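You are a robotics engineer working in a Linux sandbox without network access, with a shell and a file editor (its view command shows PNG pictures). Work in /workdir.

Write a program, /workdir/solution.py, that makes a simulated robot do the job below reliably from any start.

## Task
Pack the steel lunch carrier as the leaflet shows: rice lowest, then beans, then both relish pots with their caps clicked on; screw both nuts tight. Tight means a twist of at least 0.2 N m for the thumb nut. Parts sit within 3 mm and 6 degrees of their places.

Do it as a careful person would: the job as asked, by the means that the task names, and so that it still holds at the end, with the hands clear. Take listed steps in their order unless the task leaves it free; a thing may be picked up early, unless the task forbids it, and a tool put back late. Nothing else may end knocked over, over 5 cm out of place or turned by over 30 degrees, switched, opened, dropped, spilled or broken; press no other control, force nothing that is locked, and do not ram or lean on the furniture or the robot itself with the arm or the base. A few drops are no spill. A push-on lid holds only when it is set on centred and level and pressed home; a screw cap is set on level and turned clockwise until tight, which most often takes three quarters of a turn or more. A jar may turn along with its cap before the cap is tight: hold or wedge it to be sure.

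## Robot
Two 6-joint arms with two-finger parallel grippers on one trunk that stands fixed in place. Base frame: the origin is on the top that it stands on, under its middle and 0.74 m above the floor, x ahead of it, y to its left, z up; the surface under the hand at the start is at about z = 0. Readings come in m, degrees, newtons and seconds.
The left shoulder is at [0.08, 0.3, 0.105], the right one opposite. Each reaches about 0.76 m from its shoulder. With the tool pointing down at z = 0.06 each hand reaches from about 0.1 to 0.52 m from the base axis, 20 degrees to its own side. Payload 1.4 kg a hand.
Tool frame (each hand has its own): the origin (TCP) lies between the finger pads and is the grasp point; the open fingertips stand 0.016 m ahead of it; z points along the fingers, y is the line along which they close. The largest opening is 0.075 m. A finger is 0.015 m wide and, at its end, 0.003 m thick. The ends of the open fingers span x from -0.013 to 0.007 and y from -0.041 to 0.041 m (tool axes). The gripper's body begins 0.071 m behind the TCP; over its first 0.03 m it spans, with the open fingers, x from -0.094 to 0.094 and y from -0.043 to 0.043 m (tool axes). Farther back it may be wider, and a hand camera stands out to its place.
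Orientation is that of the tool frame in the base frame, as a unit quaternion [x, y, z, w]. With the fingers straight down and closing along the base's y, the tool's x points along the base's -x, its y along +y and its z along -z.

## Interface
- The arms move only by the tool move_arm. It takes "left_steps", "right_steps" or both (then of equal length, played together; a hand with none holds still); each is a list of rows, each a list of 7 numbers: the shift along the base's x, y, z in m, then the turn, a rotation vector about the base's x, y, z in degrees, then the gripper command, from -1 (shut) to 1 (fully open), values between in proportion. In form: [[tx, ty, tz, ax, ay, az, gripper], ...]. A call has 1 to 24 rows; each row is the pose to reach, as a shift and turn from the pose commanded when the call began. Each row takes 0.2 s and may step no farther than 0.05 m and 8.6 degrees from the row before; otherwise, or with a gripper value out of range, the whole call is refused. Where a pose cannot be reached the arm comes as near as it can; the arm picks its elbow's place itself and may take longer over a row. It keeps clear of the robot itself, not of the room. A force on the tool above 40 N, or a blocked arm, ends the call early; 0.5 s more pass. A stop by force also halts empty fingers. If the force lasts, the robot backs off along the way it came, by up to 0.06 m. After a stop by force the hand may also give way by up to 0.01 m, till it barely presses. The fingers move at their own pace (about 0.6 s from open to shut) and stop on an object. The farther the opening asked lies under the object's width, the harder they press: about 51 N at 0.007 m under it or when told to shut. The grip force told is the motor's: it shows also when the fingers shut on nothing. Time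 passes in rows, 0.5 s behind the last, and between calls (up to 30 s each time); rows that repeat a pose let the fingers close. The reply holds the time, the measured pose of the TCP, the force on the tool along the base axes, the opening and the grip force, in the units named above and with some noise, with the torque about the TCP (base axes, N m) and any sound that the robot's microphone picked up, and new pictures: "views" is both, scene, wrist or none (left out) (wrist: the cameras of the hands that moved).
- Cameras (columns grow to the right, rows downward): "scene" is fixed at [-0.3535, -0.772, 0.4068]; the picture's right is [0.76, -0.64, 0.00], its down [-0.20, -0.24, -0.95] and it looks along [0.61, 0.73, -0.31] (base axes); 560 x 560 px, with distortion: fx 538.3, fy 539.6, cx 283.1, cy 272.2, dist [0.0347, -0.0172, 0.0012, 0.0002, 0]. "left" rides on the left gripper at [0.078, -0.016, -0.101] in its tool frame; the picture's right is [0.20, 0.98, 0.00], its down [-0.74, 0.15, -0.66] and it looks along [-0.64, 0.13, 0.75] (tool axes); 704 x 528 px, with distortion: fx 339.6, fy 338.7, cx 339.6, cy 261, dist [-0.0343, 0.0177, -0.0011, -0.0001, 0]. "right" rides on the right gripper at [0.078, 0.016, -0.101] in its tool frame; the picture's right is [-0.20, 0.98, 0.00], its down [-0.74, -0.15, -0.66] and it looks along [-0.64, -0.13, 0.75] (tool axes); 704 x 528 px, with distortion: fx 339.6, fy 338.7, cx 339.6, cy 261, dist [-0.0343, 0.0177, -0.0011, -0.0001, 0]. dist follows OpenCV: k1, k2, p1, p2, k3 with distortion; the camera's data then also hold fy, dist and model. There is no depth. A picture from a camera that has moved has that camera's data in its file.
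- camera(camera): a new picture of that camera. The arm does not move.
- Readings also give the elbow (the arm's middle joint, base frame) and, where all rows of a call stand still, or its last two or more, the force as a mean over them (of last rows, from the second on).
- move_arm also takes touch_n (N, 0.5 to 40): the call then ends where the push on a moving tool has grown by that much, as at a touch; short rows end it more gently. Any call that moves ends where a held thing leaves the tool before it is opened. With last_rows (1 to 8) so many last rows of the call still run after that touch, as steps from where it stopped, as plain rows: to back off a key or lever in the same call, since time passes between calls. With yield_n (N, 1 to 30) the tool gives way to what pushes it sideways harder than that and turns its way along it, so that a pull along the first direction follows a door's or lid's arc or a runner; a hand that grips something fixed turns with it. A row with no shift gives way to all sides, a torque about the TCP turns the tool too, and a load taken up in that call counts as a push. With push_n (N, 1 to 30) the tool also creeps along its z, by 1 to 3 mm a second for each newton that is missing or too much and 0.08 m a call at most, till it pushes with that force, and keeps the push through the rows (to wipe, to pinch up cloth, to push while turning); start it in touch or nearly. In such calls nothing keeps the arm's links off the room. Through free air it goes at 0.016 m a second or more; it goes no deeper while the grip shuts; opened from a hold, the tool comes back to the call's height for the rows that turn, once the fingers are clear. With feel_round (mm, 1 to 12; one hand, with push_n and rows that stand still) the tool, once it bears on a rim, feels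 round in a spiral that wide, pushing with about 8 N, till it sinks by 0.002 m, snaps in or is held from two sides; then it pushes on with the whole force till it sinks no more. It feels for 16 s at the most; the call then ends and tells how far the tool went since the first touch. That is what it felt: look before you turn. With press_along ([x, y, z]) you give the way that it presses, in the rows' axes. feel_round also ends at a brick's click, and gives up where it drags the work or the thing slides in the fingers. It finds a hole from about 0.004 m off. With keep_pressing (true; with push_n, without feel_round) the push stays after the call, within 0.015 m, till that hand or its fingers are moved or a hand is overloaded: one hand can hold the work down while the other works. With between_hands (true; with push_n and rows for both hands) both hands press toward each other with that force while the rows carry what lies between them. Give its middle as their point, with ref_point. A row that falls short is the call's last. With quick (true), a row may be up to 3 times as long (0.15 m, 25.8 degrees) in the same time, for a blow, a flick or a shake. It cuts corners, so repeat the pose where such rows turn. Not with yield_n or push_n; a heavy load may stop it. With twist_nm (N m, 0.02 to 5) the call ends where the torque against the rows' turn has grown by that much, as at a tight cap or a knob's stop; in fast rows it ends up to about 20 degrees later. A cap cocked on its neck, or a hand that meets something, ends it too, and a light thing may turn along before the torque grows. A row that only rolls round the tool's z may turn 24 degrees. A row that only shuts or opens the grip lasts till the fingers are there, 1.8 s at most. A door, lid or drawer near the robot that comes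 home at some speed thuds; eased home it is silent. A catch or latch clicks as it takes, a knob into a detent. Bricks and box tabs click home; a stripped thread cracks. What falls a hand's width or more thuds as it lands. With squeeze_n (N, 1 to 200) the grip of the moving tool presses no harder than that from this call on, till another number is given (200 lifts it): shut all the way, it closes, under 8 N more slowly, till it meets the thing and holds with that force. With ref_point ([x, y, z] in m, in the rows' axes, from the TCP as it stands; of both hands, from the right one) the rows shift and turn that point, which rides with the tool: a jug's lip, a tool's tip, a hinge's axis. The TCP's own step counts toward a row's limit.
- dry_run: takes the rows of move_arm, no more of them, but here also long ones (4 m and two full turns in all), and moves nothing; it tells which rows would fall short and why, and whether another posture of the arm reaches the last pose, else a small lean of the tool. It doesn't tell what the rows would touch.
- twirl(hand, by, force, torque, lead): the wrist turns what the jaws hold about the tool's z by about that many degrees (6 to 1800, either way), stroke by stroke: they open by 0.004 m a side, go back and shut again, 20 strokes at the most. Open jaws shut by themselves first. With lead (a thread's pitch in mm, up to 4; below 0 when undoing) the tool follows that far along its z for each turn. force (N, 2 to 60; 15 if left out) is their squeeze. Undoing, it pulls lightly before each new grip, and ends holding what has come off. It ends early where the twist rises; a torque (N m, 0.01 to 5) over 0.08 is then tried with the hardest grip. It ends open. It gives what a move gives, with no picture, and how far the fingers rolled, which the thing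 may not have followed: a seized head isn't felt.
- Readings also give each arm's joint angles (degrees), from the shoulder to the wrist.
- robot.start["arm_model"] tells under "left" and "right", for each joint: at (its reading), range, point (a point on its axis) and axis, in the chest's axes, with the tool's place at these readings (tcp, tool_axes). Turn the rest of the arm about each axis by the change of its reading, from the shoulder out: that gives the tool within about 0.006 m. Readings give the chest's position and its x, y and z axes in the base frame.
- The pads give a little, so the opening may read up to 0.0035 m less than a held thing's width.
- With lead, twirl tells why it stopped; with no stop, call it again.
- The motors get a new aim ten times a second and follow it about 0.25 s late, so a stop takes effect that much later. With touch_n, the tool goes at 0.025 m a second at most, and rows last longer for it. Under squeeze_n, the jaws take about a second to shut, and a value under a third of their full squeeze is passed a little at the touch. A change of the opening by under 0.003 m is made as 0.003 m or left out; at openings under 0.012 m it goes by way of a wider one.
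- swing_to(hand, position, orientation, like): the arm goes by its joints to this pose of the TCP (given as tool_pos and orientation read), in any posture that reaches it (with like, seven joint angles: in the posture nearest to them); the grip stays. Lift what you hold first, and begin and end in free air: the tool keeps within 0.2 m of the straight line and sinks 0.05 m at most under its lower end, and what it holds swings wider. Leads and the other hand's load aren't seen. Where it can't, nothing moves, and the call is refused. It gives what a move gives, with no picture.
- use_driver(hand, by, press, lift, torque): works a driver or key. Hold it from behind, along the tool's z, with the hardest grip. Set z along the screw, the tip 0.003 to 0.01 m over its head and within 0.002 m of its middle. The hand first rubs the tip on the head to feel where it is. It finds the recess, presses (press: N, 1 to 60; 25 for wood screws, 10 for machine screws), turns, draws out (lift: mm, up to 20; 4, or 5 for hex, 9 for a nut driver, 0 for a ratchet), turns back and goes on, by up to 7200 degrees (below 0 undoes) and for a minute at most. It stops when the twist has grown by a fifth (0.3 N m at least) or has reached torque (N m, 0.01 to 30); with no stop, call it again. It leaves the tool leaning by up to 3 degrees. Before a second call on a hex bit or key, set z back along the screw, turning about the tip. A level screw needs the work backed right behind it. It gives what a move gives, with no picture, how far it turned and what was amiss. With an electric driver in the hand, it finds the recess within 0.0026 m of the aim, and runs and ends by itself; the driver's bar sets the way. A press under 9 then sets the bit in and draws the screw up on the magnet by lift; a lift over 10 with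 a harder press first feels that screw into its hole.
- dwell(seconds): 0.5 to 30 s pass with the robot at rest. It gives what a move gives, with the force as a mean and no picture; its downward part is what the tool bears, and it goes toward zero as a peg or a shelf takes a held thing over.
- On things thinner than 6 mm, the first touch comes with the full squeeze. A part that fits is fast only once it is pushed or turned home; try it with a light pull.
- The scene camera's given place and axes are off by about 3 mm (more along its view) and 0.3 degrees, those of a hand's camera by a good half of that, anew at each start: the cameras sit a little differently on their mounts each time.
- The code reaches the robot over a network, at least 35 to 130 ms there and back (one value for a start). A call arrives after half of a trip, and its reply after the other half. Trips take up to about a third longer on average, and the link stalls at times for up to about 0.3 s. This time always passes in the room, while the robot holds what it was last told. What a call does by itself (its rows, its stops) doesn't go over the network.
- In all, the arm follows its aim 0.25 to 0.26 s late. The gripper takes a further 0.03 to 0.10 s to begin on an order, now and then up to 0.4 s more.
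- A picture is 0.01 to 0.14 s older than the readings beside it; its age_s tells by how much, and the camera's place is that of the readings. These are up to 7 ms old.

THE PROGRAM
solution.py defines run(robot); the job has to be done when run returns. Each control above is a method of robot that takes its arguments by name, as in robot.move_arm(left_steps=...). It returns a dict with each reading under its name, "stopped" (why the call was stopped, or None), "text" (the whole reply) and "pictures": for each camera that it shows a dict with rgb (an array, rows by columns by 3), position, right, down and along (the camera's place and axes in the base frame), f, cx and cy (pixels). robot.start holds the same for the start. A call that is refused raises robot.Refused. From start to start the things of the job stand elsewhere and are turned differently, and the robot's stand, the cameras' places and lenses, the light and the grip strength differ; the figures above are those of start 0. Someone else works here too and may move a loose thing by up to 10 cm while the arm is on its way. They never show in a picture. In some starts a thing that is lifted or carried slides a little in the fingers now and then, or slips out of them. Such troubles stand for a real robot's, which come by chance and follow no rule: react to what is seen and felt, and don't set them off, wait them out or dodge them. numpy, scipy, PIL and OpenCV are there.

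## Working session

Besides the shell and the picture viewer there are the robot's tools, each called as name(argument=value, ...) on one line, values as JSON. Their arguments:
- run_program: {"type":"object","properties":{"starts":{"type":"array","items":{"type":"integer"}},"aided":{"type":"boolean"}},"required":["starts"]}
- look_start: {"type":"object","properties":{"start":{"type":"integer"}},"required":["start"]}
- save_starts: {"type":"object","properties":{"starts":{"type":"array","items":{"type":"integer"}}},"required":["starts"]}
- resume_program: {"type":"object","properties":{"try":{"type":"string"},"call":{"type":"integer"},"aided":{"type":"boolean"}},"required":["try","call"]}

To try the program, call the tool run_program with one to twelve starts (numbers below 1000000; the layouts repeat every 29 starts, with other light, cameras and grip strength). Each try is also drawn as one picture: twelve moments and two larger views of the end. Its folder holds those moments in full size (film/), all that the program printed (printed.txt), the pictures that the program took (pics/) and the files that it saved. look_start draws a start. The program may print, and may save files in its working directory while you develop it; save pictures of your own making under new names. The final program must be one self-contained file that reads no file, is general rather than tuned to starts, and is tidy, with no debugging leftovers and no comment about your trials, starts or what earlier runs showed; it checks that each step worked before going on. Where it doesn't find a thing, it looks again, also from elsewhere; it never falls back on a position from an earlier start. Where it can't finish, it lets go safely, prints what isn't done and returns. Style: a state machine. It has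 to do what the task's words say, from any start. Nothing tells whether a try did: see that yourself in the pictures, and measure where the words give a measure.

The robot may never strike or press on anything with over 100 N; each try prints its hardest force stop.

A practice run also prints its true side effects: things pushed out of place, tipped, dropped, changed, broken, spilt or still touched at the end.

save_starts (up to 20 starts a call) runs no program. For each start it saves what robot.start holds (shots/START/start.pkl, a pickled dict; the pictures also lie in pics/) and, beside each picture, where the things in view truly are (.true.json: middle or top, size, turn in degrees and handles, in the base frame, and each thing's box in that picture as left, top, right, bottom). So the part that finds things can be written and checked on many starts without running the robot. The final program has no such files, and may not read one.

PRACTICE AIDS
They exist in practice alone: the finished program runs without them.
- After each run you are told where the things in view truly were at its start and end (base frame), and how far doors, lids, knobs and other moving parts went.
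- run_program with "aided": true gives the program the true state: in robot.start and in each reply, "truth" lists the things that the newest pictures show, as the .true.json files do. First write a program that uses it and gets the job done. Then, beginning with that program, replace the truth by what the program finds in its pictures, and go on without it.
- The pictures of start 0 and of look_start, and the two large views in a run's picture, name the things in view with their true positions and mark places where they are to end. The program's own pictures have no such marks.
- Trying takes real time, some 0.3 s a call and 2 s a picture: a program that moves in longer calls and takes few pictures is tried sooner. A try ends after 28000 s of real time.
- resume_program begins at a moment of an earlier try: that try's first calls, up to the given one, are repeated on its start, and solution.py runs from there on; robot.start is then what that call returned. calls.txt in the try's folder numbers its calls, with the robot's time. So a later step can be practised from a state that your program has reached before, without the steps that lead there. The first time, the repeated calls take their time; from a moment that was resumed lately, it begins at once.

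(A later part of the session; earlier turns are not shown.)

View /tmp/m.png

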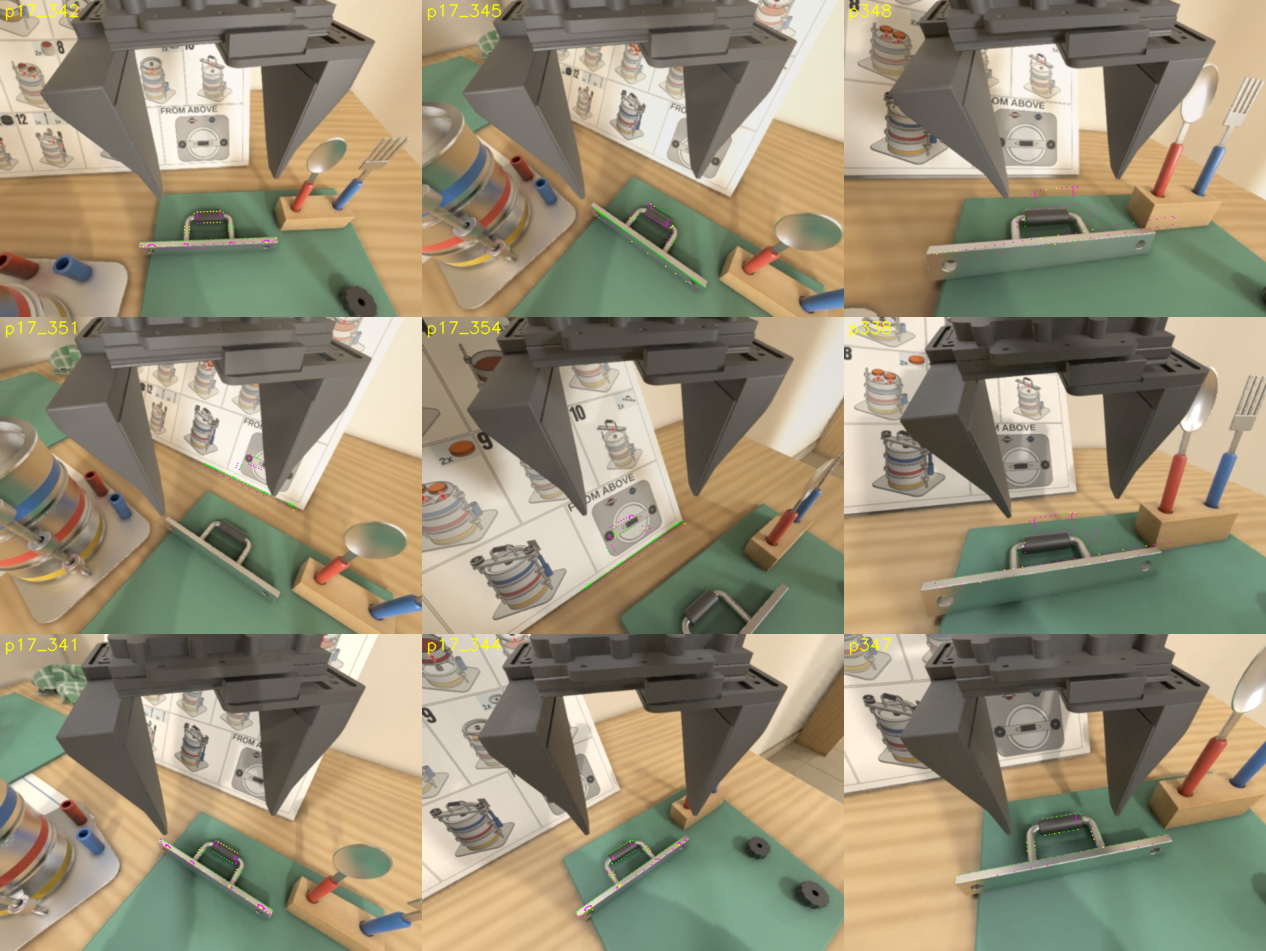

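```bash
cd /workdir/dev; ls; wc -l src/*.py; cat build.sh final.sh
```

```text
auto.py
ba1.py
ba2.py
bar2.py
bar3.py
blk.py
build.sh
calls.py
crop.py
cut.py
cut2.py
cut3.py
cut4.py
dq.py
dry.py
dryb.py
dryc.py
drym.py
e1.py
e_.py
ear1.py
ed.py
em.py
f1.py
final.sh
final_v1.py
head.txt
hull.py
index.json
index.py
jumps.py
kin.py
last.sh
lastpics.sh
lg.sh
lib0.py
mont.py
nut1.py
off.py
poses_006_start1.pkl
poses_006_start9.pkl
pot1.py
rec.py
reg.py
roomfit.py
roomfit2.py
sfm.py
shapefit.py
slips.py
src
src_roll
src_v2
sum.sh
sv.py
t.py
t2.py
t3.py
t4.py
t5.py
t6.py
t7.py
t8.py
t9.py
t_survey.py
tail.txt
v0.py
v1.py
v2.py
x1.py
x10.py
x11.py
x12.py
x13.py
x14.py
x15.py
x16.py
x2.py
x3.py
x4.py
x5.py
x6.py
x7.py
x8.py
x9.py
   198 src/a_geometry.py
   216 src/b_shapes.py
   257 src/c_vision.py
   307 src/d_arm.py
   111 src/e_survey.py
   111 src/f_world.py
   123 src/g_grips.py
   219 src/h_hands.py
   516 src/i_packer.py
  2058 total
#!/bin/bash
# build.sh [dev files...]: solution.py from the sources, then any dev files
cd /workdir/dev; cat src/*.py "$@" > ../solution.py; python3 -m py_compile ../solution.py && wc -l ../solution.py
#!/bin/bash
cd /workdir/dev; (cat head.txt; cat src/*.py | grep -v '#D$'; cat tail.txt) > ${1:-../solution.py}; python3 -m py_compile ${1:-../solution.py} && wc -l ${1:-../solution.py}
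```

```bash
cd /workdir/dev; cat head.txt src/a_geometry.py src/b_shapes.py
```

```text
"""Packs the steel lunch carrier as its leaflet shows.

The left arm stacks the rice, bean and relish tins with their lids. The right arm sets the relish pots in,
clicks their caps on, lays the bar on, screws both thumb nuts tight, and stands the spoon and fork in their sockets.
Things are found, and the arms calibrated, by fitting the parts' outlines to the hand cameras' pictures.
The state machine is the class Packer. Lengths are in mm, forces in N, twists in N m, and yaws and pitches in degrees.
"""

import contextlib
import copy
import functools
import itertools
import re
from dataclasses import dataclass, replace

import cv2
import numpy as np
from scipy.spatial import ConvexHull
from scipy.spatial.transform import Rotation

DEG = np.pi / 180
X, Y, Z = np.eye(3)


# ---------------------------------------------------------------- rigid motions

def vec(*values):
    return np.array(values, float)


def norm(v):
    return np.linalg.norm(v, axis=-1)


def unit(v):
    return v / (norm(v)[..., None] + 1e-12)


def wrap(angle, period=360.0):
    return (angle + period / 2) % period - period / 2


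def rotation(rotvec):
    return cv2.Rodrigues(np.asarray(rotvec, float))[0]


def rotvec(matrix):
    skew = vec(matrix[2, 1] - matrix[1, 2], matrix[0, 2] - matrix[2, 0], matrix[1, 0] - matrix[0, 1]) / 2
    angle = np.arctan2(norm(skew), (np.trace(matrix) - 1) / 2)
    return unit(skew) * angle if angle < 3 else cv2.Rodrigues(np.ascontiguousarray(matrix))[0].ravel()


def pose(position=(0, 0, 0), axes=np.eye(3)):
    T = np.eye(4)
    T[:3, :3], T[:3, 3] = axes, position
    return T


def tidy_pose(position, axes):
    u, _, vt = np.linalg.svd(np.array(axes, float))
    return pose(position, u @ vt)


def upright(position, yaw=0.0):
    return pose(position, rotation(Z * yaw * DEG))


def inverse(T):
    return pose(-T[:3, 3] @ T[:3, :3], T[:3, :3].T)


def place(T, points):
    return np.asarray(points) @ T[:3, :3].T + T[:3, 3]


def shifted(T, shift):
    return pose(T[:3, 3] + shift, T[:3, :3])


def raised(T, height):
    return shifted(T, Z * height)


def nudged(T, twist):
    """T shifted by twist[:3] and turned about its own origin by twist[3:], along the outer axes."""
    return pose(T[:3, 3] + twist[:3], rotation(twist[3:]) @ T[:3, :3])


def between(A, B):
    """The twist that nudges A onto B."""
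    return np.r_[B[:3, 3] - A[:3, 3], rotvec(B[:3, :3] @ A[:3, :3].T)]


def turned_about(point, rotvec_):
    R = rotation(rotvec_)
    return pose(point - R @ point, R)


def yaw_of(T):
    return np.arctan2(T[1, 0], T[0, 0]) / DEG


def tilt_of(T):
    return np.arccos(np.clip(T[2, 2], -1, 1)) / DEG


def heading(v):
    return np.arctan2(v[1], v[0]) / DEG


def picture_pose(picture):
    return tidy_pose(vec(*picture["position"]) * 1000, np.transpose([picture[axis] for axis in ("right", "down", "along")]))


def read_pose(reply, side):
    return pose(vec(*reply[side + "_tool_pos"]) * 1000, Rotation.from_quat(reply[side + "_orientation"]).as_matrix())


def hand_pose(position, yaw=0.0, pitch=0.0):
    """Fingers down, the camera looking toward yaw; pitch swings the fingers that way too."""
    return pose(position, rotation(Z * yaw * DEG) @ rotation(Y * (180 - pitch) * DEG))


# ---------------------------------------------------------------- arm kinematics

class Chain:
    """One arm's joints, and the calibration that turns motor readings into true poses.

    The calibration holds six joint offsets, a shift and a turn of the arm's foot,
    and a shift and a turn of the camera on its mount.
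    """

    SPREAD = np.r_[vec(.7, .5, .5, 6, 3, 3) * DEG, 25, 12, 12, vec(.3, .3, .1) * DEG, .5, .5, .5, vec(.2, .2, .2) * DEG]
    FOOT_PITCH = -0.55 * DEG

    def __init__(self, start, side):
        model = start["arm_model"][side]
        self.real = [i for i, (low, high) in enumerate(model["range"]) if high > low]
        chest = vec(*start["chest position"])
        self.at = np.array(model["at"])[self.real] * DEG
        self.low, self.high = np.array(model["range"])[self.real].T * DEG
        self.points = (np.array(model["point"])[self.real] + chest) * 1000
        self.axes = unit(np.array(model["axis"])[self.real])
        self.tool = tidy_pose((chest + model["tcp"]) * 1000, np.transpose(model["tool_axes"]))
        self.foot = self.points[0] * vec(1, 1, 0)
        self.mount = inverse(self.tool) @ picture_pose(start["pictures"][side])
        self.calibration = np.zeros(18)

    @staticmethod
    def bend(q):
        """How the joints give under the arm's own weight."""
        return vec(0, 0.3 * np.sin(q[1]), 0.55, 1.25 * np.sin(q[1:4].sum()), 0.95 * np.cos(q[4]), 0) * DEG

    def forward(self, q, true=True):
        """The tool's pose, with the joints' axes and a point on each."""
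        T = np.eye(4)
        if true:
            q = q + self.bend(q) + self.calibration[:6]
            T = shifted(turned_about(self.foot, self.calibration[9:12] + Y * self.FOOT_PITCH), self.calibration[6:9])
        axes, points = self.axes.copy(), self.points.copy()
        for i in range(6):
            axes[i], points[i] = T[:3, :3] @ axes[i], place(T, points[i])
            T = T @ turned_about(self.points[i], self.axes[i] * (q[i] - self.at[i]))
        return T @ self.tool, axes, points

    def tool_pose(self, q, true=True):
        return self.forward(q, true)[0]

    @staticmethod
    def jacobian(point, axes, points):
        return np.r_[np.cross(axes, point - points).T, axes.T]

    def solve(self, goal, q, true=True):
        """Joint angles for a tool pose, heedless of the limits; None where it is out of reach."""
        weight = vec(1, 1, 1, 200, 200, 200)
        for _ in range(30):
            T, axes, points = self.forward(q, true)
            error = between(T, goal) * weight
            if norm(error) < 0.01:
                return q
            J = self.jacobian(T[:3, 3], axes, points) * weight[:, None]
            step = np.linalg.solve(J.T @ J + np.eye(6), J.T @ error)
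            q = q + step / max(1, np.abs(step).max() / 0.5)
        return None

    def margin(self, q):
        """Degrees left to the nearest joint limit."""
        return -np.inf if q is None else min((q - self.low).min(), (self.high - q).min()) / DEG

    @property
    def camera_on_tool(self):
        return nudged(self.mount, self.calibration[12:])

    def camera_pose(self, q):
        return self.tool_pose(q) @ self.camera_on_tool

    def camera_jacobian(self, q):
        """How the calibration nudges the camera."""
        T, axes, points = self.forward(q)
        eye = place(T, self.mount[:3, 3])
        J = np.zeros((6, 18))
        J[:, :6] = self.jacobian(eye, axes, points)
        J[:3, 6:9] = np.eye(3)
        J[:, 9:12] = self.jacobian(eye, np.eye(3), self.foot)
        J[:3, 12:15] = J[3:, 15:] = T[:3, :3]
        return J


# ---------------------------------------------------------------- outlines
# An outline has a row for each sample: point, tangent, the way it faces, tone and tube radius.
# The inside lies left of the tangent; the tone is the colour step from outside to inside.

ANY = vec(0, 0, 0)
BRIGHT = unit(vec(1, 1, 1))
STEEL = unit(vec(1, 0, 0.6))
WHITE = unit(vec(0.5, 0.3, 1))
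ORANGE = unit(vec(1, -0.7, -0.9))
RED = unit(vec(0.6, -1, -0.4))
BLUE = unit(vec(-1, -0.2, 0.7))
BLACK = unit(vec(0, -1, -0.3))
NEAR, FAR = (1, 0), (-1, 0)


def samples(points, tangents, tone, swell=0.0, facing=ANY):
    columns = [np.broadcast_to(column, (len(points), 3)) for column in (points, tangents, facing, tone)]
    return np.column_stack(columns + [np.full(len(points), float(swell))])


def ring(radius, z, tone, count, facing=(0, 0), x=0.0, y=0.0, swell=0.0, arc=(0, 360)):
    """A level circle, seen where the way given by facing (outward, upward) points toward the eye."""
    angles = (arc[0] + (np.arange(count) + 0.5) / count * (arc[1] - arc[0])) * DEG
    out = np.c_[np.cos(angles), np.sin(angles), np.zeros(count)]
    return samples(vec(x, y, z) + radius * out, np.cross(Z, out), tone, swell, facing[0] * out + facing[1] * Z)


def line(a, b, tone, count, swell=0.0, facing=ANY):
    a, b = vec(*a), vec(*b)
    return samples(a + (b - a) * (np.arange(count)[:, None] + 0.5) / count, unit(b - a), tone, swell, facing)


def shaft(a, b, radius, tone, count):
    return np.vstack([line(a, b, tone, count, radius), line(b, a, tone, count, radius)])


def join(*outlines):
    return np.vstack(outlines)


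def moved(outline, T):
    return np.c_[place(T, outline[:, :3]), outline[:, 3:6] @ T[:3, :3].T, outline[:, 6:9] @ T[:3, :3].T, outline[:, 9:]]


def lens(half_width, half_height, z, swell, count):
    """An upright ellipse in the plane of x and z, with a round edge."""
    cos, sin = (f((np.arange(count) + 0.5) / count * 2 * np.pi)[:, None] for f in (np.cos, np.sin))
    across, up = X * (half_width - swell), Z * (half_height - swell)
    face = samples(Z * z + across * cos + up * sin, unit(up * cos - across * sin), ANY, swell, -Y)
    return join(face, moved(face, upright((0, 0, 0), 180)))


def drum(radius, bottom, top, tone, count, x=0.0, y=0.0):
    """The silhouette of an upright cylinder, seen from above."""
    return join(ring(radius, bottom, tone, count, NEAR, x, y), ring(radius, top, tone, count, FAR, x, y),
                shaft((x, y, bottom), (x, y, top), radius, tone, int(count * (top - bottom) / (6 * radius)) + 1))


def box(xs, ys, zs):
    return np.array(list(itertools.product(xs, ys, zs)), float)


def plate(half_length, half_width, corner, middle, tone, spacing):
    """The top edge of a flat plate with round corners."""
    pieces = []
    for quarter, (along, across) in enumerate([(half_length, half_width), (half_width, half_length)] * 2):
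        side = line((corner - along, -across, 0), (along - corner, -across, 0), tone, round(2 * along / spacing))
        bend = ring(corner, 0, tone, round(1.6 * corner / spacing), x=along - corner, y=corner - across, arc=(-90, 0))
        points, tangents = (join(side, bend)[:, i:i + 3] @ rotation(Z * quarter * np.pi / 2).T for i in (0, 3))
        pieces.append(samples(points + middle, tangents, tone))
    return join(*pieces)


# ---------------------------------------------------------------- the parts
# Each stands on its origin; x runs along its ears, rods, holes or flat side.

@dataclass(eq=False)
class Part:
    """A kind of thing. Its round body hides what lies behind; after a turn by period it looks the same.

    The foot holds outlines that show only while it is lifted; unseen holds beads that have no outline;
    screens are boxes, as middle and half size, in its other pieces that hide things.
    """

    name: str
    outline: np.ndarray
    radius: float = 0.0
    height: float = 0.0
    period: int = 0
    hollow: bool = False
    least: float = 0.55
    foot: tuple = ()
    unseen: tuple = ()
    screens: tuple = ()

    def beads(self):
        """Small balls along its edges, as rows of middle and radius."""
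        beads = np.vstack([np.c_[self.outline[:, :3], np.abs(self.outline[:, 12])], *self.unseen])
        return beads[beads[:, 3] < 10]

    def planes(self):
        """Planes that enclose it."""
        normals = unit(np.vstack([ring(1, 0, ANY, 24, arc=(-7.5, 352.5))[:, :3], Z, -Z]))
        reach = (self.outline[:, :3] @ normals.T + np.abs(self.outline[:, 12:])).max(0)
        return np.c_[normals, -np.r_[reach[:-1], 0]]


SIDES = (-1, 1)
ROD_X, ROD_TOP = 64.0, 168.0
PLATE_TOP = 6.0
SOCKET_X, SOCKET_Y, SOCKET_TOP = 30.0, 71.8, 45.4
RIM_RADIUS = 49.1
EAR_BOTTOM = 27.0
SEAT_X, SEAT_TOP = 22.5, 3.0
TIER, LID_SEAT, CAP_SEAT, BAR_SEAT = 48.0, 35.0, 17.6, 150.0
THREAD_START, NUT_SEAT, THREAD_LEAD = 162.0, 155.8, 1.0
GRIP_HEIGHT = 39.3
BOARD_TOP = 8.0


RIM = join(ring(RIM_RADIUS, 44.5, STEEL, 80, swell=1.2), ring(RIM_RADIUS, 44.5, -WHITE, 80, swell=-1.2))
EARS = join(*[join(ring(7.8, 38.9, ANY, 20, FAR, side * ROD_X, arc=(-50 - 90 * side, 230 - 90 * side)),
                   ring(7.8, EAR_BOTTOM, ANY, 20, NEAR, side * ROD_X, arc=(-50 - 90 * side, 230 - 90 * side)),
                   ring(3.72, 38.9, -BRIGHT, 18, x=side * ROD_X)) for side in SIDES])


def tin_part(name, band):
    outline = join(ring(49.33, 44.5, ANY, 80, (-1, 0.1), swell=0.87), ring(48.1, 44.9, ANY, 80, (1, -0.1)), EARS,
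                   ring(50.15, 6.9, band, 40, (1, -0.15)), ring(50.15, 18.8, -band, 40, (1, -0.15)),
                   ring(47.7, 2.2, ANY, 40, (1, -0.3), swell=2.5), shaft((0, 0, 20), (0, 0, 42), 50, ANY, 5))
    return Part(name, outline, 47.3, 44.5, 180, hollow=True, least=0.5,
                screens=[((side * ROD_X, 0, 33), (5.2, 5.2, 5.4)) for side in SIDES])


def cutlery_part(name, tone, head):
    neck = [line((side * 3.2, 0, 82), (side * 3.2, 0, 96), ANY, 4) for side in SIDES]
    handle = join(shaft((0, 0, 44), (0, 0, 74), 4.8, tone, 14), ring(3.6, 76.4, tone, 16, FAR, swell=1))
    return Part(name, join(handle, *neck, head), period=180,
                foot=(shaft((0, 0, 3), (0, 0, 44), 4.8, ANY, 10), ring(4.8, 0, ANY, 24, NEAR)),
                unseen=[(0, 0, z, 4.8) for z in range(5, 44, 6)])


RICE = tin_part("rice tin", unit(vec(1, 0.3, -1)))
BEANS = tin_part("bean tin", RED)
RELISH = tin_part("relish tin", unit(vec(-0.3, -1, 0.7)))
TINS = (RICE, BEANS, RELISH)
LID = Part("lid", join(ring(52.13, 11.9, STEEL, 80), ring(44.4, 11.9, ANY, 60), drum(8.9, 0.8, 10.4, -BRIGHT, 20)),
           51.3, 11.3, hollow=True)
POT = Part("relish pot", join(ring(13.8, 24.5, RED, 36), ring(19, 0, WHITE, 36, NEAR), shaft((0, 0, 0), (0, 0, 17), 19, WHITE, 5),
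                              ring(19, 17.6, WHITE, 36, (1, 0.4)), ring(16.3, 23.4, WHITE, 36, (-1, -0.4))), 15, 22)
CAP = Part("cap", drum(18.9, 0, 8.7, ORANGE, 44), 18, 8)
NUT = Part("thumb nut", join(drum(12.7, 4, 16, BLACK, 36), ring(2.9, 16, -BRIGHT, 14)), 11, 15, least=0.45)
GRIP_ENDS = join(*[ring(5.1, z, BLACK, count, (0, 1), swell=1.58, arc=arc)
                   for z, count, arc in ((16.5, 6, (-85, -25)), (16.5, 6, (25, 85)), (-16.5, 8, (110, 250)))])
HALF_BAR = join(moved(GRIP_ENDS, pose(Z * GRIP_HEIGHT, rotation(Y * 90 * DEG))),
                line((-16, 0, GRIP_HEIGHT), (16, 0, GRIP_HEIGHT), BLACK, 8, 6.67),
                ring(3.59, 5.1, ANY, 18, x=ROD_X), ring(2.58, 5.1, ANY, 12, (1, -0.5), x=26),
                shaft((26, 0, 18), (26, 0, 29), 3, ANY, 3), line((-75, 10.1, 0), (75, 10.1, 0), ANY, 14, facing=Y - Z))
BAR = Part("carrying bar", join(plate(75, 10.1, 0, (0, 0, 5.1), ANY, 5.3), HALF_BAR, moved(HALF_BAR, upright((0, 0, 0), 180))),
           period=180, unseen=[(side * 26, 0, z, 3.5) for side in SIDES for z in range(8, 40, 4)],
           screens=[((0, 0, 2.5), (74.5, 9.6, 2.2)), ((0, 0, GRIP_HEIGHT), (16, 4.5, 4.5)),
                    *[((side * 26, 0, 23), (1.6, 1.6, 16)) for side in SIDES]])
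ON_ITS_SIDE = pose(Z * 10.5, rotation(X * 95.7 * DEG))
ALMOST_UP = pose(Z * 4, rotation(X * 25 * DEG)) @ inverse(ON_ITS_SIDE)
TOPPLED_BAR = Part("toppled bar", moved(BAR.outline, ON_ITS_SIDE), period=360, screens=[((0, -2.5, 10), (74.5, 1.5, 9))])
BARS = (BAR, TOPPLED_BAR)
SPOON = cutlery_part("spoon", RED, lens(15, 22.6, 118.5, 1.1, 32))
FORK = cutlery_part("fork", BLUE, join(line((-10, 0, 108.4), (10, 0, 108.4), ANY, 6), *[
    join(shaft((side * 9.8, 0, 99), (side * 9.8, 0, 137), 1.3, ANY, 8), line((side * 4, 0, 98.3), (side * 10, 0, 98.3), ANY, 3))
    for side in SIDES]))
CUTLERY = (SPOON, FORK)
BLOCK_EDGES = join(*[plate(41, 15.5, 0, Z * z, ANY, 8) for z in (5, 30)])[:, :3]
FRAME = Part("frame", join(plate(80, 70.5, 20.7, (0, 14.1, 5.1), ANY, 6.1), *[
    join(drum(8.06, 5.1, SOCKET_TOP, tone, 16, side * SOCKET_X, SOCKET_Y),
         ring(5.16, SOCKET_TOP, -BRIGHT, 14, x=side * SOCKET_X, y=SOCKET_Y),
         shaft((side * ROD_X, 0, 6), (side * ROD_X, 0, 126), 2.95, ANY, 20),
         shaft((side * ROD_X, 0, 126), (side * ROD_X, 0, 155), 2.95, ANY, 12),
         shaft((side * ROD_X, 0, 157), (side * ROD_X, 0, ROD_TOP - 1), 2.8, ANY, 4))
    for side, tone in zip(SIDES, (RED, BLUE))]), period=360)


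# ---------------------------------------------------------------- the hand

def hand_bodies(width):
    """Corners of the convex pieces of the hand that its own camera sees."""
    bodies = [box((-98, 6), (-49, 49), (-100, -69)), box((-98, 14), (-26, 26), (-100, -68))]
    levels = [box((back, 7.5), (0, thick), (z,)) for z, back, thick in
              ((15, -7, 2), (-14, -35, 6.5), (-33, -59, 15.5), (-48, -96, 24), (-70, -98, 25))]
    for side, piece in itertools.product(SIDES, zip(levels, levels[1:])):
        bodies.append((np.vstack(piece) + Y * width / 2) * vec(1, side, 1))
    return bodies


@functools.cache
def hand_hulls(width, camera_y):
    """The bounding planes of all pieces of the hand, its wrist and its camera."""
    mount = [box((-76, -12), (-32, 32), (-190, -100)), box((64, 92), (camera_y - 14, camera_y + 14), (-117, -86)),
             np.vstack([box((-14,), (-10, 10), (-126, -104)), box((66,), (camera_y - 9, camera_y + 9), (-120, -100))])]
    return [np.unique(ConvexHull(corners).equations.round(4), axis=0) for corners in hand_bodies(width) + mount]


def finger_outline(width, camera_side):
    pieces = []
    for side in SIDES:
        edges = [((6.4, 7.0, -9.1), (6.2, 3.0, 13.9), 10), ((6.5, 20.9, -44.1), (6.4, 8.0, -13.1), 20),
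                 ((-11.4, -0.2, 7.9), (-47.7, 2.1, -32.1), 22), ((4.4, 0.9, 17.3), (4.4, 0.3, 17.3), 3),
                 ((4.4, 26.5, -57.1), (4.4, 26.4, -52.1), 6) if side == camera_side else
                 ((5.4, 24.1, -65.1), (5.4, 24.0, -51.1), 12)]
        for a, b, count in edges:
            ends = [(vec(*end) + Y * width / 2) * vec(1, side, 1) for end in (a, b)]
            pieces.append(line(*ends[::side], -BRIGHT, count))
    return join(*pieces)
```

```bash
cd /workdir/dev; cat src/c_vision.py src/e_survey.py src/f_world.py
```

```text
# ---------------------------------------------------------------- pictures

class View:
    """One picture of a hand camera, with the arm's joints when it was taken."""

    def __init__(self, picture, chain, q, width):
        rgb = picture["rgb"].astype(np.float32)
        self.image = cv2.GaussianBlur(rgb / max(np.percentile(rgb, 90), 30.0), (0, 0), 0.8).astype(np.float32)
        self.focal = vec(picture["f"], picture.get("fy", picture["f"]))
        self.middle = vec(picture["cx"], picture["cy"])
        self.dist = vec(*picture.get("dist", np.zeros(5)))
        self.chain, self.q, self.width = chain, q, width
        self.slack, self.anchor, self.spread = np.zeros(6), np.zeros(6), VIEW_SLACK
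        self.blockers = []
        self.update()
        self.clear = np.zeros(rgb.shape[:2], np.uint8)
        self.clear[5:-5, 5:-5] = 1

    def update(self):
        self.pose = nudged(self.chain.camera_pose(self.q), self.slack)
        self.eye = self.pose[:3, 3]

    @property
    def tool(self):
        return self.pose @ inverse(self.chain.camera_on_tool)

    def project(self, points):
        local = (points - self.eye) @ self.pose[:3, :3]
        depth = np.maximum(local[..., 2], 1.0)
        x, y = local[..., 0] / depth, local[..., 1] / depth
        k1, k2, p1, p2, _ = self.dist
        r2 = np.minimum(x * x + y * y, 4.0)
        gain = 1 + r2 * (k1 + r2 * k2)
        return np.stack([x * gain + 2 * p1 * x * y + p2 * (r2 + 2 * x * x),
                         y * gain + 2 * p2 * x * y + p1 * (r2 + 2 * y * y)], -1) * self.focal + self.middle

    def hide(self, corners, margin=5):
        """Disregard what lies behind the convex body with these corners."""
        hull = cv2.convexHull(np.clip(self.project(corners), -5000, 5000).astype(np.int32))
        cv2.fillConvexPoly(self.clear, hull, 0)
        cv2.polylines(self.clear, [hull], True, 0, 2 * margin)

    def hide_hand(self):
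        for corners in hand_bodies(self.width):
            self.hide(place(self.tool, corners))
        return self

    def lookup(self, table, pixels):
        rows, columns = self.clear.shape
        return table[np.clip(pixels[..., 1] + 0.5, 0, rows - 1).astype(int),
                     np.clip(pixels[..., 0] + 0.5, 0, columns - 1).astype(int)]

    def unblocked(self, points):
        hidden = np.zeros(len(points), bool)
        for thing in self.blockers:
            hidden |= thing.hides(self.eye, points)
        return ~hidden

    def trace(self, outline, T, shifts=0.0):
        """An outline's points at pose T, their pixels, the outward normals there, and which are in sight."""
        points = place(T, outline[:, 0:3]) + shifts
        ray = points - self.eye
        outward = np.cross(ray, outline[:, 3:6] @ T[:3, :3].T)
        gap, swell = norm(outward), outline[:, 12]
        bulge = swell / np.sqrt(np.maximum(1 - (swell / (gap + 1e-9)) ** 2, 0.1))
        outward = unit(outward)
        points = points + outward * bulge[..., None]
        pixels = self.project(points)
        along = unit(self.project(points + outline[:, 3:6] @ T[:3, :3].T * 0.1) - pixels)
        normals = along[..., ::-1] * vec(-1, 1)
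        facing = outline[:, 6:9] @ T[:3, :3].T
        seen = (self.lookup(self.clear, pixels) > 0) & ((facing * ray).sum(-1) <= -swell * norm(facing))
        return points, pixels, normals, seen & (gap > 0.15 * norm(ray))

    def measure(self, outline, T, reach):
        """Seek each edge within reach pixels: the points, how far outward the edges lie, their normals and weights."""
        points, pixels, normals, seen = self.trace(outline, T)
        seen &= self.unblocked(points)
        points, pixels, normals, tone = points[seen], pixels[seen], normals[seen], outline[seen, 9:12]
        if not len(points):
            return points, np.zeros(0), normals, np.zeros(0)
        steps = np.arange(-reach - 1.5, reach + 1.6, 0.5)
        profile = 0
        for aside in (-1.2, 0, 1.2):
            where = (pixels + aside * normals[:, ::-1] * vec(1, -1))[:, None] + normals[:, None] * steps[:, None]
            profile = profile + cv2.remap(self.image, where.astype(np.float32), None, cv2.INTER_LINEAR,
                                          borderMode=cv2.BORDER_REPLICATE) / 3
        steps, strength = steps[2:-2], toned(profile[:, :-4] - profile[:, 4:], tone[:, None])
        left, middle, right = strength[:, :-2], strength[:, 1:-1], strength[:, 2:]
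        merit = middle * (middle > left) * (middle >= right) * np.exp(-(steps[1:-1] / reach) ** 2)
        best = (np.arange(len(points)), merit.argmax(1))
        left, middle, right = left[best], middle[best], right[best]
        offsets = steps[1:-1][best[1]] + np.clip((right - left) / (4 * np.maximum(2 * middle - left - right, 1e-6)), -1, 1)
        return points, offsets, normals, np.clip((middle - 0.02) / 0.06, 0, 1) * (merit[best] > 0)


def toned(difference, tone):
    """How well a colour step from outside to inside agrees with a tone; without a tone any step counts."""
    return np.where(norm(tone) > 0, (difference * tone).sum(-1), norm(difference))


# ---------------------------------------------------------------- finding and fitting things

def leeway(aside, up, tilt, turn):
    return vec(aside, aside, up, tilt * DEG, tilt * DEG, turn * DEG)


STANDING = leeway(100, 0.3, 0.1, 10)
LEVEL = leeway(100, 0.1, 0.02, 10)
FALLEN = leeway(100, 8, 10, 10)
VIEW_SLACK = leeway(0.25, 0.25, 0.08, 0.08)


class Thing:
    """A part at a pose; spread tells how far a fit may shift it from the expected pose, and turn it about its pivot."""

    def __init__(self, part, T, spread=STANDING):
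        self.part, self.outline = part, part.outline
        self.expect(T, spread)

    def expect(self, T, spread, pivot=(0, 0, 0)):
        self.pose, self.expected, self.spread, self.pivot = T, T, spread, pose(pivot)

    @property
    def strain(self):
        return between(self.expected @ self.pivot, self.pose @ self.pivot)

    @property
    def at(self):
        return self.pose[:3, 3]

    def hides(self, eye, points):
        """Which points it keeps from the eye; into a hollow body the eye sees from above."""
        radius, height = self.part.radius, self.part.height
        eye, points = (place(inverse(self.pose), p) for p in (eye, points))
        rays = points - eye
        top, bottom = ((z - eye[2]) / (rays[:, 2] + 1e-9) for z in (height, 0))
        enters, leaves = np.clip(np.sort([top, bottom], axis=0), 0, 1)
        nearest = np.clip(-rays[:, :2] @ eye[:2] / (norm(rays[:, :2]) ** 2 + 1e-9), enters, leaves)
        through = (leaves > enters) & (norm(eye[:2] + nearest[:, None] * rays[:, :2]) < radius)
        inside = (norm(points[:, :2]) < 0.9 * radius) & (points[:, 2] > 0) & (norm(eye[:2] + top[:, None] * rays[:, :2]) < radius)
        hidden = through & ~(inside & self.part.hollow)
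        for middle, half in self.part.screens:
            enters, leaves = np.sort([(vec(*middle) + side * vec(*half) - eye) / (rays + 1e-9) for side in SIDES], axis=0)
            hidden |= np.maximum(enters.max(1), 0) < np.minimum(leaves.min(1), 1)
        return hidden


def match(views, outline, T, shifts, blur):
    """For each shift of pose T: how much of the outline shows within blur mm in the pictures, from -1 to 1."""
    total = count = 0
    for view in views:
        points, pixels, normals, seen = view.trace(outline, T, shifts[:, None])
        across = normals * (blur * view.focal[0] / norm(points - view.eye))[..., None]
        inside, outside = (view.lookup(view.image, pixels + side * across) for side in SIDES)
        step = toned(inside - outside, outline[:, 9:12]) / (0.05 + 0.03 * (inside + outside).sum(-1))
        total, count = total + (np.clip(step, -1, 1) * seen).sum(1), count + seen.sum(1)
    return total / np.maximum(count, 0.5 * len(outline))


def search(views, outline, around, reach, pitch, yaws=(0,), apart=20, most=1):
    """The best poses, level with the pose around and within reach of it, each with its match."""
    xs, ys = (np.arange(-(r // pitch), r // pitch + 1) * pitch for r in np.broadcast_to(reach, 2))
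    shifts = np.array([(x, y, 0.0) for x in xs for y in ys])
    poses = [nudged(around, vec(0, 0, 0, 0, 0, yaw * DEG)) for yaw in yaws]
    blocks = np.array_split(shifts, 1 + len(shifts) * len(outline) // 100000)
    scores = np.array([np.concatenate([match(views, outline, T, block, 0.7 * pitch) for block in blocks]) for T in poses])
    found = []
    while len(found) < most and scores.max() > 0:
        turn, shift = np.unravel_index(scores.argmax(), scores.shape)
        found.append((shifted(poses[turn], shifts[shift]), scores[turn, shift]))
        scores[:, norm(shifts - shifts[shift]) < apart] = 0
    return found


def edge_terms(view, thing, reach):
    """Edge offsets in pixels, their weights, and how nudging the thing and the camera moves the outline."""
    points, offsets, normals, weights = view.measure(thing.outline, thing.pose, reach)
    pixels = view.project(points)
    slope = np.stack([((view.project(points + 0.1 * axis) - pixels) * normals).sum(-1) for axis in np.eye(3)], -1) / 0.1
    pivot = (thing.pose @ thing.pivot)[:3, 3]
    return offsets, weights, np.c_[slope, np.cross(points - pivot, slope), -slope, -np.cross(points - view.eye, slope)]


def adjust(sightings, reaches=(6, 4, 3, 2, 2), chains=()):
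    """Fit the things of all (view, thing) pairs to their edges, and with them these arms' calibration."""
    views = list(dict.fromkeys(view for view, _ in sightings))
    things = list(dict.fromkeys(thing for _, thing in sightings))
    owners = views + things + list(chains)
    spreads = [owner.spread for owner in views + things] + [chain.SPREAD for chain in chains]
    ends = np.cumsum([len(spread) for spread in spreads])
    slots = {owner: np.arange(end - len(spread), end) for owner, spread, end in zip(owners, spreads, ends)}
    stiffness = np.concatenate(spreads) ** -2.0
    for reach in reaches:
        strain = np.concatenate([view.slack - view.anchor for view in views] + [thing.strain for thing in things]
                                + [chain.calibration for chain in chains])
        mounts = {view: view.chain.camera_jacobian(view.q) for view in views if view.chain in chains}
        terms = []
        for view, thing in sightings:
            offsets, weights, J = edge_terms(view, thing, reach)
            index = np.r_[slots[thing], slots[view]]
            if view in mounts:
                J, index = np.c_[J, J[:, 6:] @ mounts[view]], np.r_[index, slots[view.chain]]
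            terms.append((offsets, weights, J, index))
        step = np.zeros(len(strain))
        for scale in reach * vec(1, 0.5, 0.25, 0.2):
            H, g = np.diag(stiffness), -stiffness * strain
            for offsets, weights, J, index in terms:
                weighted = J.T * weights / (1 + ((offsets - J @ step[index]) / scale) ** 2) ** 2
                H[np.ix_(index, index)] += weighted @ J
                g[index] += weighted @ offsets
            step = np.linalg.solve(H, g)
        for chain in chains:
            chain.calibration = chain.calibration + step[slots[chain]]
        for thing in things:
            thing.pose = nudged(thing.pose @ thing.pivot, step[slots[thing]]) @ inverse(thing.pivot)
        for view in views:
            view.slack = view.slack + step[slots[view]]
            view.update()


def fit(views, thing, reaches=(6, 4, 3, 2, 2)):
    adjust([(view, thing) for view in views], reaches)
    return support(views, thing)


def tally(views, thing):
    """How many samples of a thing's outline lie on edges, and how many are in sight."""
    hits = [weights * (np.abs(offsets) < 1) for _, offsets, _, weights in
            (view.measure(thing.outline, thing.pose, 3) for view in views)]
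    return sum(map(np.sum, hits)), sum(map(len, hits))


def support(views, thing):
    """The share of a thing's outline in sight that lies on edges."""
    hits, count = tally(views, thing)
    return hits / max(count, 0.3 * len(thing.outline))


def find_mount(view):
    """Set a chain's camera mount from where the open fingers show in its picture."""
    chain = view.chain
    outline = finger_outline(view.width, np.sign(chain.mount[1, 3]))
    fingers = Thing(Part("fingers", outline), view.tool, leeway(3, 3, 0.25, 0.25))
    if fit([view], fingers, (16, 12, 8, 5, 3, 2)) > 0.5:
        chain.mount = inverse(fingers.pose) @ view.pose
    view.slack = np.zeros(6)
    view.update()


def fit_alone(view, thing, reaches):
    """Fit a thing to a view whose own pose is settled."""
    settled = copy.copy(view)
    settled.anchor, settled.spread = view.slack, VIEW_SLACK / 100
    return fit([settled], thing, reaches)


# ---------------------------------------------------------------- spotting things and calibrating on them

def thinned(outline, count):
    return outline[::max(1, len(outline) // count)]


def guesses(views, part, around, reach, most, turn):
    """Poses within reach and turn of the pose around at which this part may stand."""
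    if part in TINS:
        rims = search(views, RIM[::3], around, reach, 3, apart=30, most=most + 4)
        return [T for rim, _ in rims for T, _ in search(views, join(RIM[::4], EARS), rim, 2, 2, np.arange(-87, 90, 3))]
    yaws = np.arange(-turn, turn + 1, 4) if part.period else (0,)
    return [T for T, _ in search(views, thinned(part.outline, 60), around, reach, 3, yaws, most=most + 2)]


def spot(views, part, around, reach, most=1, turn=16):
    """Standing things of this part within reach and turn of the pose around, the best supported first."""
    found = {}
    for T in guesses(views, part, around, reach, most, turn):
        thing = Thing(part, T)
        quality = fit(views, thing, (8, 6, 4, 3, 2, 2))
        if quality > part.least and all(norm(thing.at - other.at) > 18 or quality > found[other] for other in found):
            found = {other: q for other, q in found.items() if norm(thing.at - other.at) > 18} | {thing: quality}
    return sorted(found, key=found.get, reverse=True)[:most]


def spot_fallen(view, part, around, reach):
    """Things of this part that have come to rest level, on a board or beside it, or askew, each with its support."""
    leans = [np.r_[Z * (lean / 2 - 2), rotation(Z * way * DEG) @ X * lean * DEG] for lean in (10, 20) for way in range(0, 360, 60)]
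    tries = [(-np.eye(6)[2] * drop, LEVEL, 0.05) for drop in (0, BOARD_TOP)] + [(lean, FALLEN, 0) for lean in (np.zeros(6), *leans)]
    found, blockers = [], view.blockers
    for T, (lean, spread, bonus) in itertools.product(guesses([view], part, around, reach, 3, part.period / 2), tries):
        thing = Thing(part, nudged(T, lean), spread)
        view.blockers = [*blockers, thing]
        quality = fit_alone(view, thing, (12, 9, 6, 4, 3, 2, 2))
        if -3 < place(thing.pose, part.beads[:, :3])[:, 2].min() < 25:
            found.append((quality + bonus, thing))
    view.blockers = blockers
    return found


def sifted(views, things, stock):
    """The things that all pictures support best: no two at one place, and no more of a part than its stock."""
    kept, quality = [], {thing: support(views, thing) for thing in things}
    for thing in sorted(things, key=quality.get, reverse=True):
        wanted = sum(other.part is thing.part for other in kept) < stock[thing.part]
        if wanted and quality[thing] > 0.6 * thing.part.least and all(norm(thing.at - other.at) > 20 for other in kept):
            kept.append(thing)
    return kept


def tin_likeness(views, tin):
    """How much a tin looks like the rice, bean and relish tin, by its filling and by its band."""
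    band = ring(50.2, 13, ANY, 60, NEAR)
    filling = place(tin.pose, join(*[ring(radius, 33, ANY, radius) for radius in (10, 20, 30)])[:, :3])
    inside, outside = [np.ones((1, 3))], [np.ones((1, 3))]
    for view in views:
        points, pixels, _, seen = view.trace(band, tin.pose)
        seen &= (unit(view.eye - points) * (band[:, 6:9] @ tin.pose[:3, :3].T)).sum(-1) > 0.2
        outside.append(view.lookup(view.image, pixels[seen & view.unblocked(points)]))
        pixels = view.project(filling[~tin.hides(view.eye, filling)])
        inside.append(view.lookup(view.image, pixels[view.lookup(view.clear, pixels) > 0]))
    red = np.median(unit(np.vstack(inside)) @ (X - Y))
    blue = np.median(unit(np.vstack(outside)) @ (Z - X))
    return dict(zip(TINS, (0.0, red - 0.22, blue - 0.1)))


def by_its_ears(view, T):
    """A tin's pose, turned where its ears clearly show elsewhere, and how well they show."""
    options = []
    for turn in range(-84, 90, 6):
        ears = Thing(Part("ears", EARS), T @ upright((0, 0, 0), turn), leeway(0.5, 0.3, 0.2, 3))
        options.append((fit_alone(view, ears, (8, 6, 4, 3, 2, 2)), ears.pose if turn else T, turn))
    say('   ears', [(round(float(q), 2), t) for q, _, t in options if q > 0.25 or not t])  #D
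    quality, T, _ = max(options, key=lambda option: option[0] + 0.15 * (option[2] == 0))
    return T, quality


def first_sight(view, part, around, reach, most):
    """Things of this part in an uncalibrated arm's picture; the wrist's offset is tried out, then fitted."""
    chain, trials = view.chain, []
    for offset in (0, -3, 3, -6, 6, -9, 9):
        chain.calibration = np.eye(18)[3] * offset * DEG
        view.update()
        found = search([view], thinned(part.outline, 50), around, reach, 3.5, apart=40, most=most)
        trials.append((sum(score for _, score in found), chain.calibration, found))
    _, chain.calibration, found = max(trials, key=lambda trial: trial[0])
    view.update()
    things = [Thing(part, T) for T, score in found if score > 0.5 * found[0][1]]
    calibrate([view], things, (12, 10, 8, 6, 4, 3, 2), 0)
    return [thing for thing in things if support([view], thing) > part.least]


def line_up(view, things):
    """Shift a new view so that the known things fall on their images."""
    shifts = np.array([(x, y, 0.0) for x in range(-21, 22, 3) for y in range(-21, 22, 3)])
    scores = sum(match([view], thinned(thing.outline, 60), thing.pose, shifts, 2.5) for thing in things)
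    if np.max(scores) > 0.4:
        view.slack[:3] -= shifts[np.argmax(scores)]
        view.update()


def calibrate(views, things, reaches=(3, 2, 2), least=0.45):
    """Fit the arms' calibration and the things to all pictures in which these show where they are thought to be."""
    sightings = [(view, thing) for view in views for thing in things if support([view], thing) >= least]
    if sightings:
        adjust(sightings, reaches, list(dict.fromkeys(view.chain for view, _ in sightings)))
    for view in views:
        view.update()


# ---------------------------------------------------------------- what is known of the room

class World:
    """Both arms, and the things they have seen."""

    VIEWPOINTS = {
        "left": [((210, 314, 130), 0, 0), ((230, 400, 110), 35, 5), ((300, 290, 120), -70, 15), ((200, 200, 130), -20, 0),
                 ((300, 330, 120), 70, -10), ((330, 400, 130), 0, 0), ((330, 200, 130), -20, 0), ((170, 380, 150), 20, 15)],
        "right": [((200, -290, 130), 0, 0), ((210, -370, 100), -10, 0), ((220, -270, 130), 50, 0), ((270, -310, 190), -10, 15),
                  ((220, -300, 130), -60, 10), ((200, -220, 150), 20, 0), ((240, -420, 180), -20, 5)]}
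    FRAME_VIEWS = {"left": [((220, 60, 205), -65, 15), ((240, -10, 205), -90, 25), ((250, 130, 170), -80, 5)],
                   "right": [((220, -220, 205), 70, 15), ((170, -110, 205), 25, 15), ((190, -190, 205), 45, 15)]}
    AREAS = {"left": upright((270, 314, BOARD_TOP)), "right": upright((250, -320, BOARD_TOP), 90)}
    MIDDLE = upright((230, -80, 0), -90)
    STOCK = {"left": {LID: 3, RICE: 3}, "right": {CAP: 2, POT: 2, NUT: 2, BAR: 1, SPOON: 1, FORK: 1}}

    def __init__(self, robot):
        self.left, self.right = Arm(robot, "left"), Arm(robot, "right")
        for arm in (self.left, self.right):
            find_mount(View(robot.start["pictures"][arm.side], arm.chain, arm.q, arm.width))
        self.forget(0)

    def forget(self, attempt):
        """Begin a survey afresh; each new attempt looks from somewhat other places."""
        self.things, self.packed, self.strays, self.surveys, self.floors, self.frame = [], [], [], {}, {}, None
        self.fixtures = np.zeros((0, 4))
        self.shift = place(upright((0, 0, 15), 130 * attempt), 25 * X) * bool(attempt)

    def obstacles(self, *but):
        clouds = [np.c_[place(thing.pose, thing.part.beads[:, :3]), thing.part.beads[:, 3]]
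                  for thing in self.things if thing not in but]
        return np.vstack([self.fixtures] + clouds)

    def go(self, arm, goal):
        arm.travel(goal, self.obstacles(arm.load))

    def look(self, arm):
        view = arm.look()
        view.blockers = self.things
        return view

    def look_from(self, arm, viewpoint):
        self.go(arm, arm.leaned(shifted(hand_pose(*viewpoint), self.shift)))
        return self.look(arm)

    def survey(self, arm, reach):
        """Find the things on this arm's side, and calibrate the arm on them."""
        stock, area, known, views, found = self.STOCK[arm.side], self.AREAS[arm.side], list(self.things), [], []
        for number, viewpoint in enumerate(self.VIEWPOINTS[arm.side]):
            if number >= 3 and len(found) == sum(stock.values()):
                break
            view = self.look_from(arm, viewpoint)
            views.append(view)
            if found:
                line_up(view, found)
                calibrate(views, found, (8, 6, 4, 3, 2), 0.15)
            else:
                found = first_sight(view, next(iter(stock)), area, reach, 3)
            found = sifted(views, found, stock)
            sure = [thing.part for thing in found if support(views, thing) > thing.part.least + 0.15]
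            lacking = [part for part, count in stock.items() if sure.count(part) < count]
            found += [thing for part in lacking for thing in spot([view], part, area, reach, stock[part] + 1)]
            found = sifted(views, found, stock)
            self.things[:] = known + found
            calibrate(views, found)
        if len(found) < sum(stock.values()):
            raise Trouble(f"not all parts were found on the {arm.side}")
        self.surveys[arm] = views, found
        self.floors[arm] = cv2.convexHull(np.vstack([place(t.pose, t.part.beads[:, :3])[:, :2] for t in found]).astype(np.float32))
        return views, found

    def survey_board(self):
        views, found = self.survey(self.left, (180, 230))
        tins = [thing for thing in found if thing.part in TINS]
        likeness = [tin_likeness([view for view in views if support([view], tin) > 0.4], tin) for tin in tins]
        parts = max(itertools.permutations(TINS), key=lambda order: sum(like[part] for like, part in zip(likeness, order)))
        for tin, part in zip(tins, parts):
            tin.part, tin.outline = part, part.outline

    def survey_tray(self):
        """Find the small parts; the block that holds the cutlery is where that stands."""
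        _, found = self.survey(self.right, (150, 170))
        first, second = (thing.at for thing in found if thing.part in CUTLERY)
        self.fixtures = np.c_[place(upright((first + second) / 2, heading(first - second)), BLOCK_EDGES), np.ones(len(BLOCK_EDGES))]

    def survey_frame(self, arm):
        """Find the frame, and tie this arm's calibration to it."""
        views, found = self.surveys[arm]
        frame, sightings = None, 0
        for viewpoint in self.FRAME_VIEWS[arm.side]:
            view = self.look_from(arm, viewpoint)
            for seen in spot([view], FRAME, frame.pose if frame else self.MIDDLE, 9 if frame else 110, turn=4 if frame else 28):
                frame = frame or seen
                view.slack[:3] += frame.at - seen.at
                view.update()
                views.append(view)
                sightings += 1
            if sightings == 2:
                break
        if frame is None:
            raise Trouble("the frame was not found")
        calibrate(views, found + [frame], (6, 4, 3, 2, 2), 0.3)
        if self.frame:
            frame.expected, frame.spread = self.frame.pose, leeway(0.2, 0.2, 0.1, 0.1)
            calibrate(views, found + [frame])
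        else:
            self.frame = frame
            self.things.append(frame)
            self.packed.append(frame)
```

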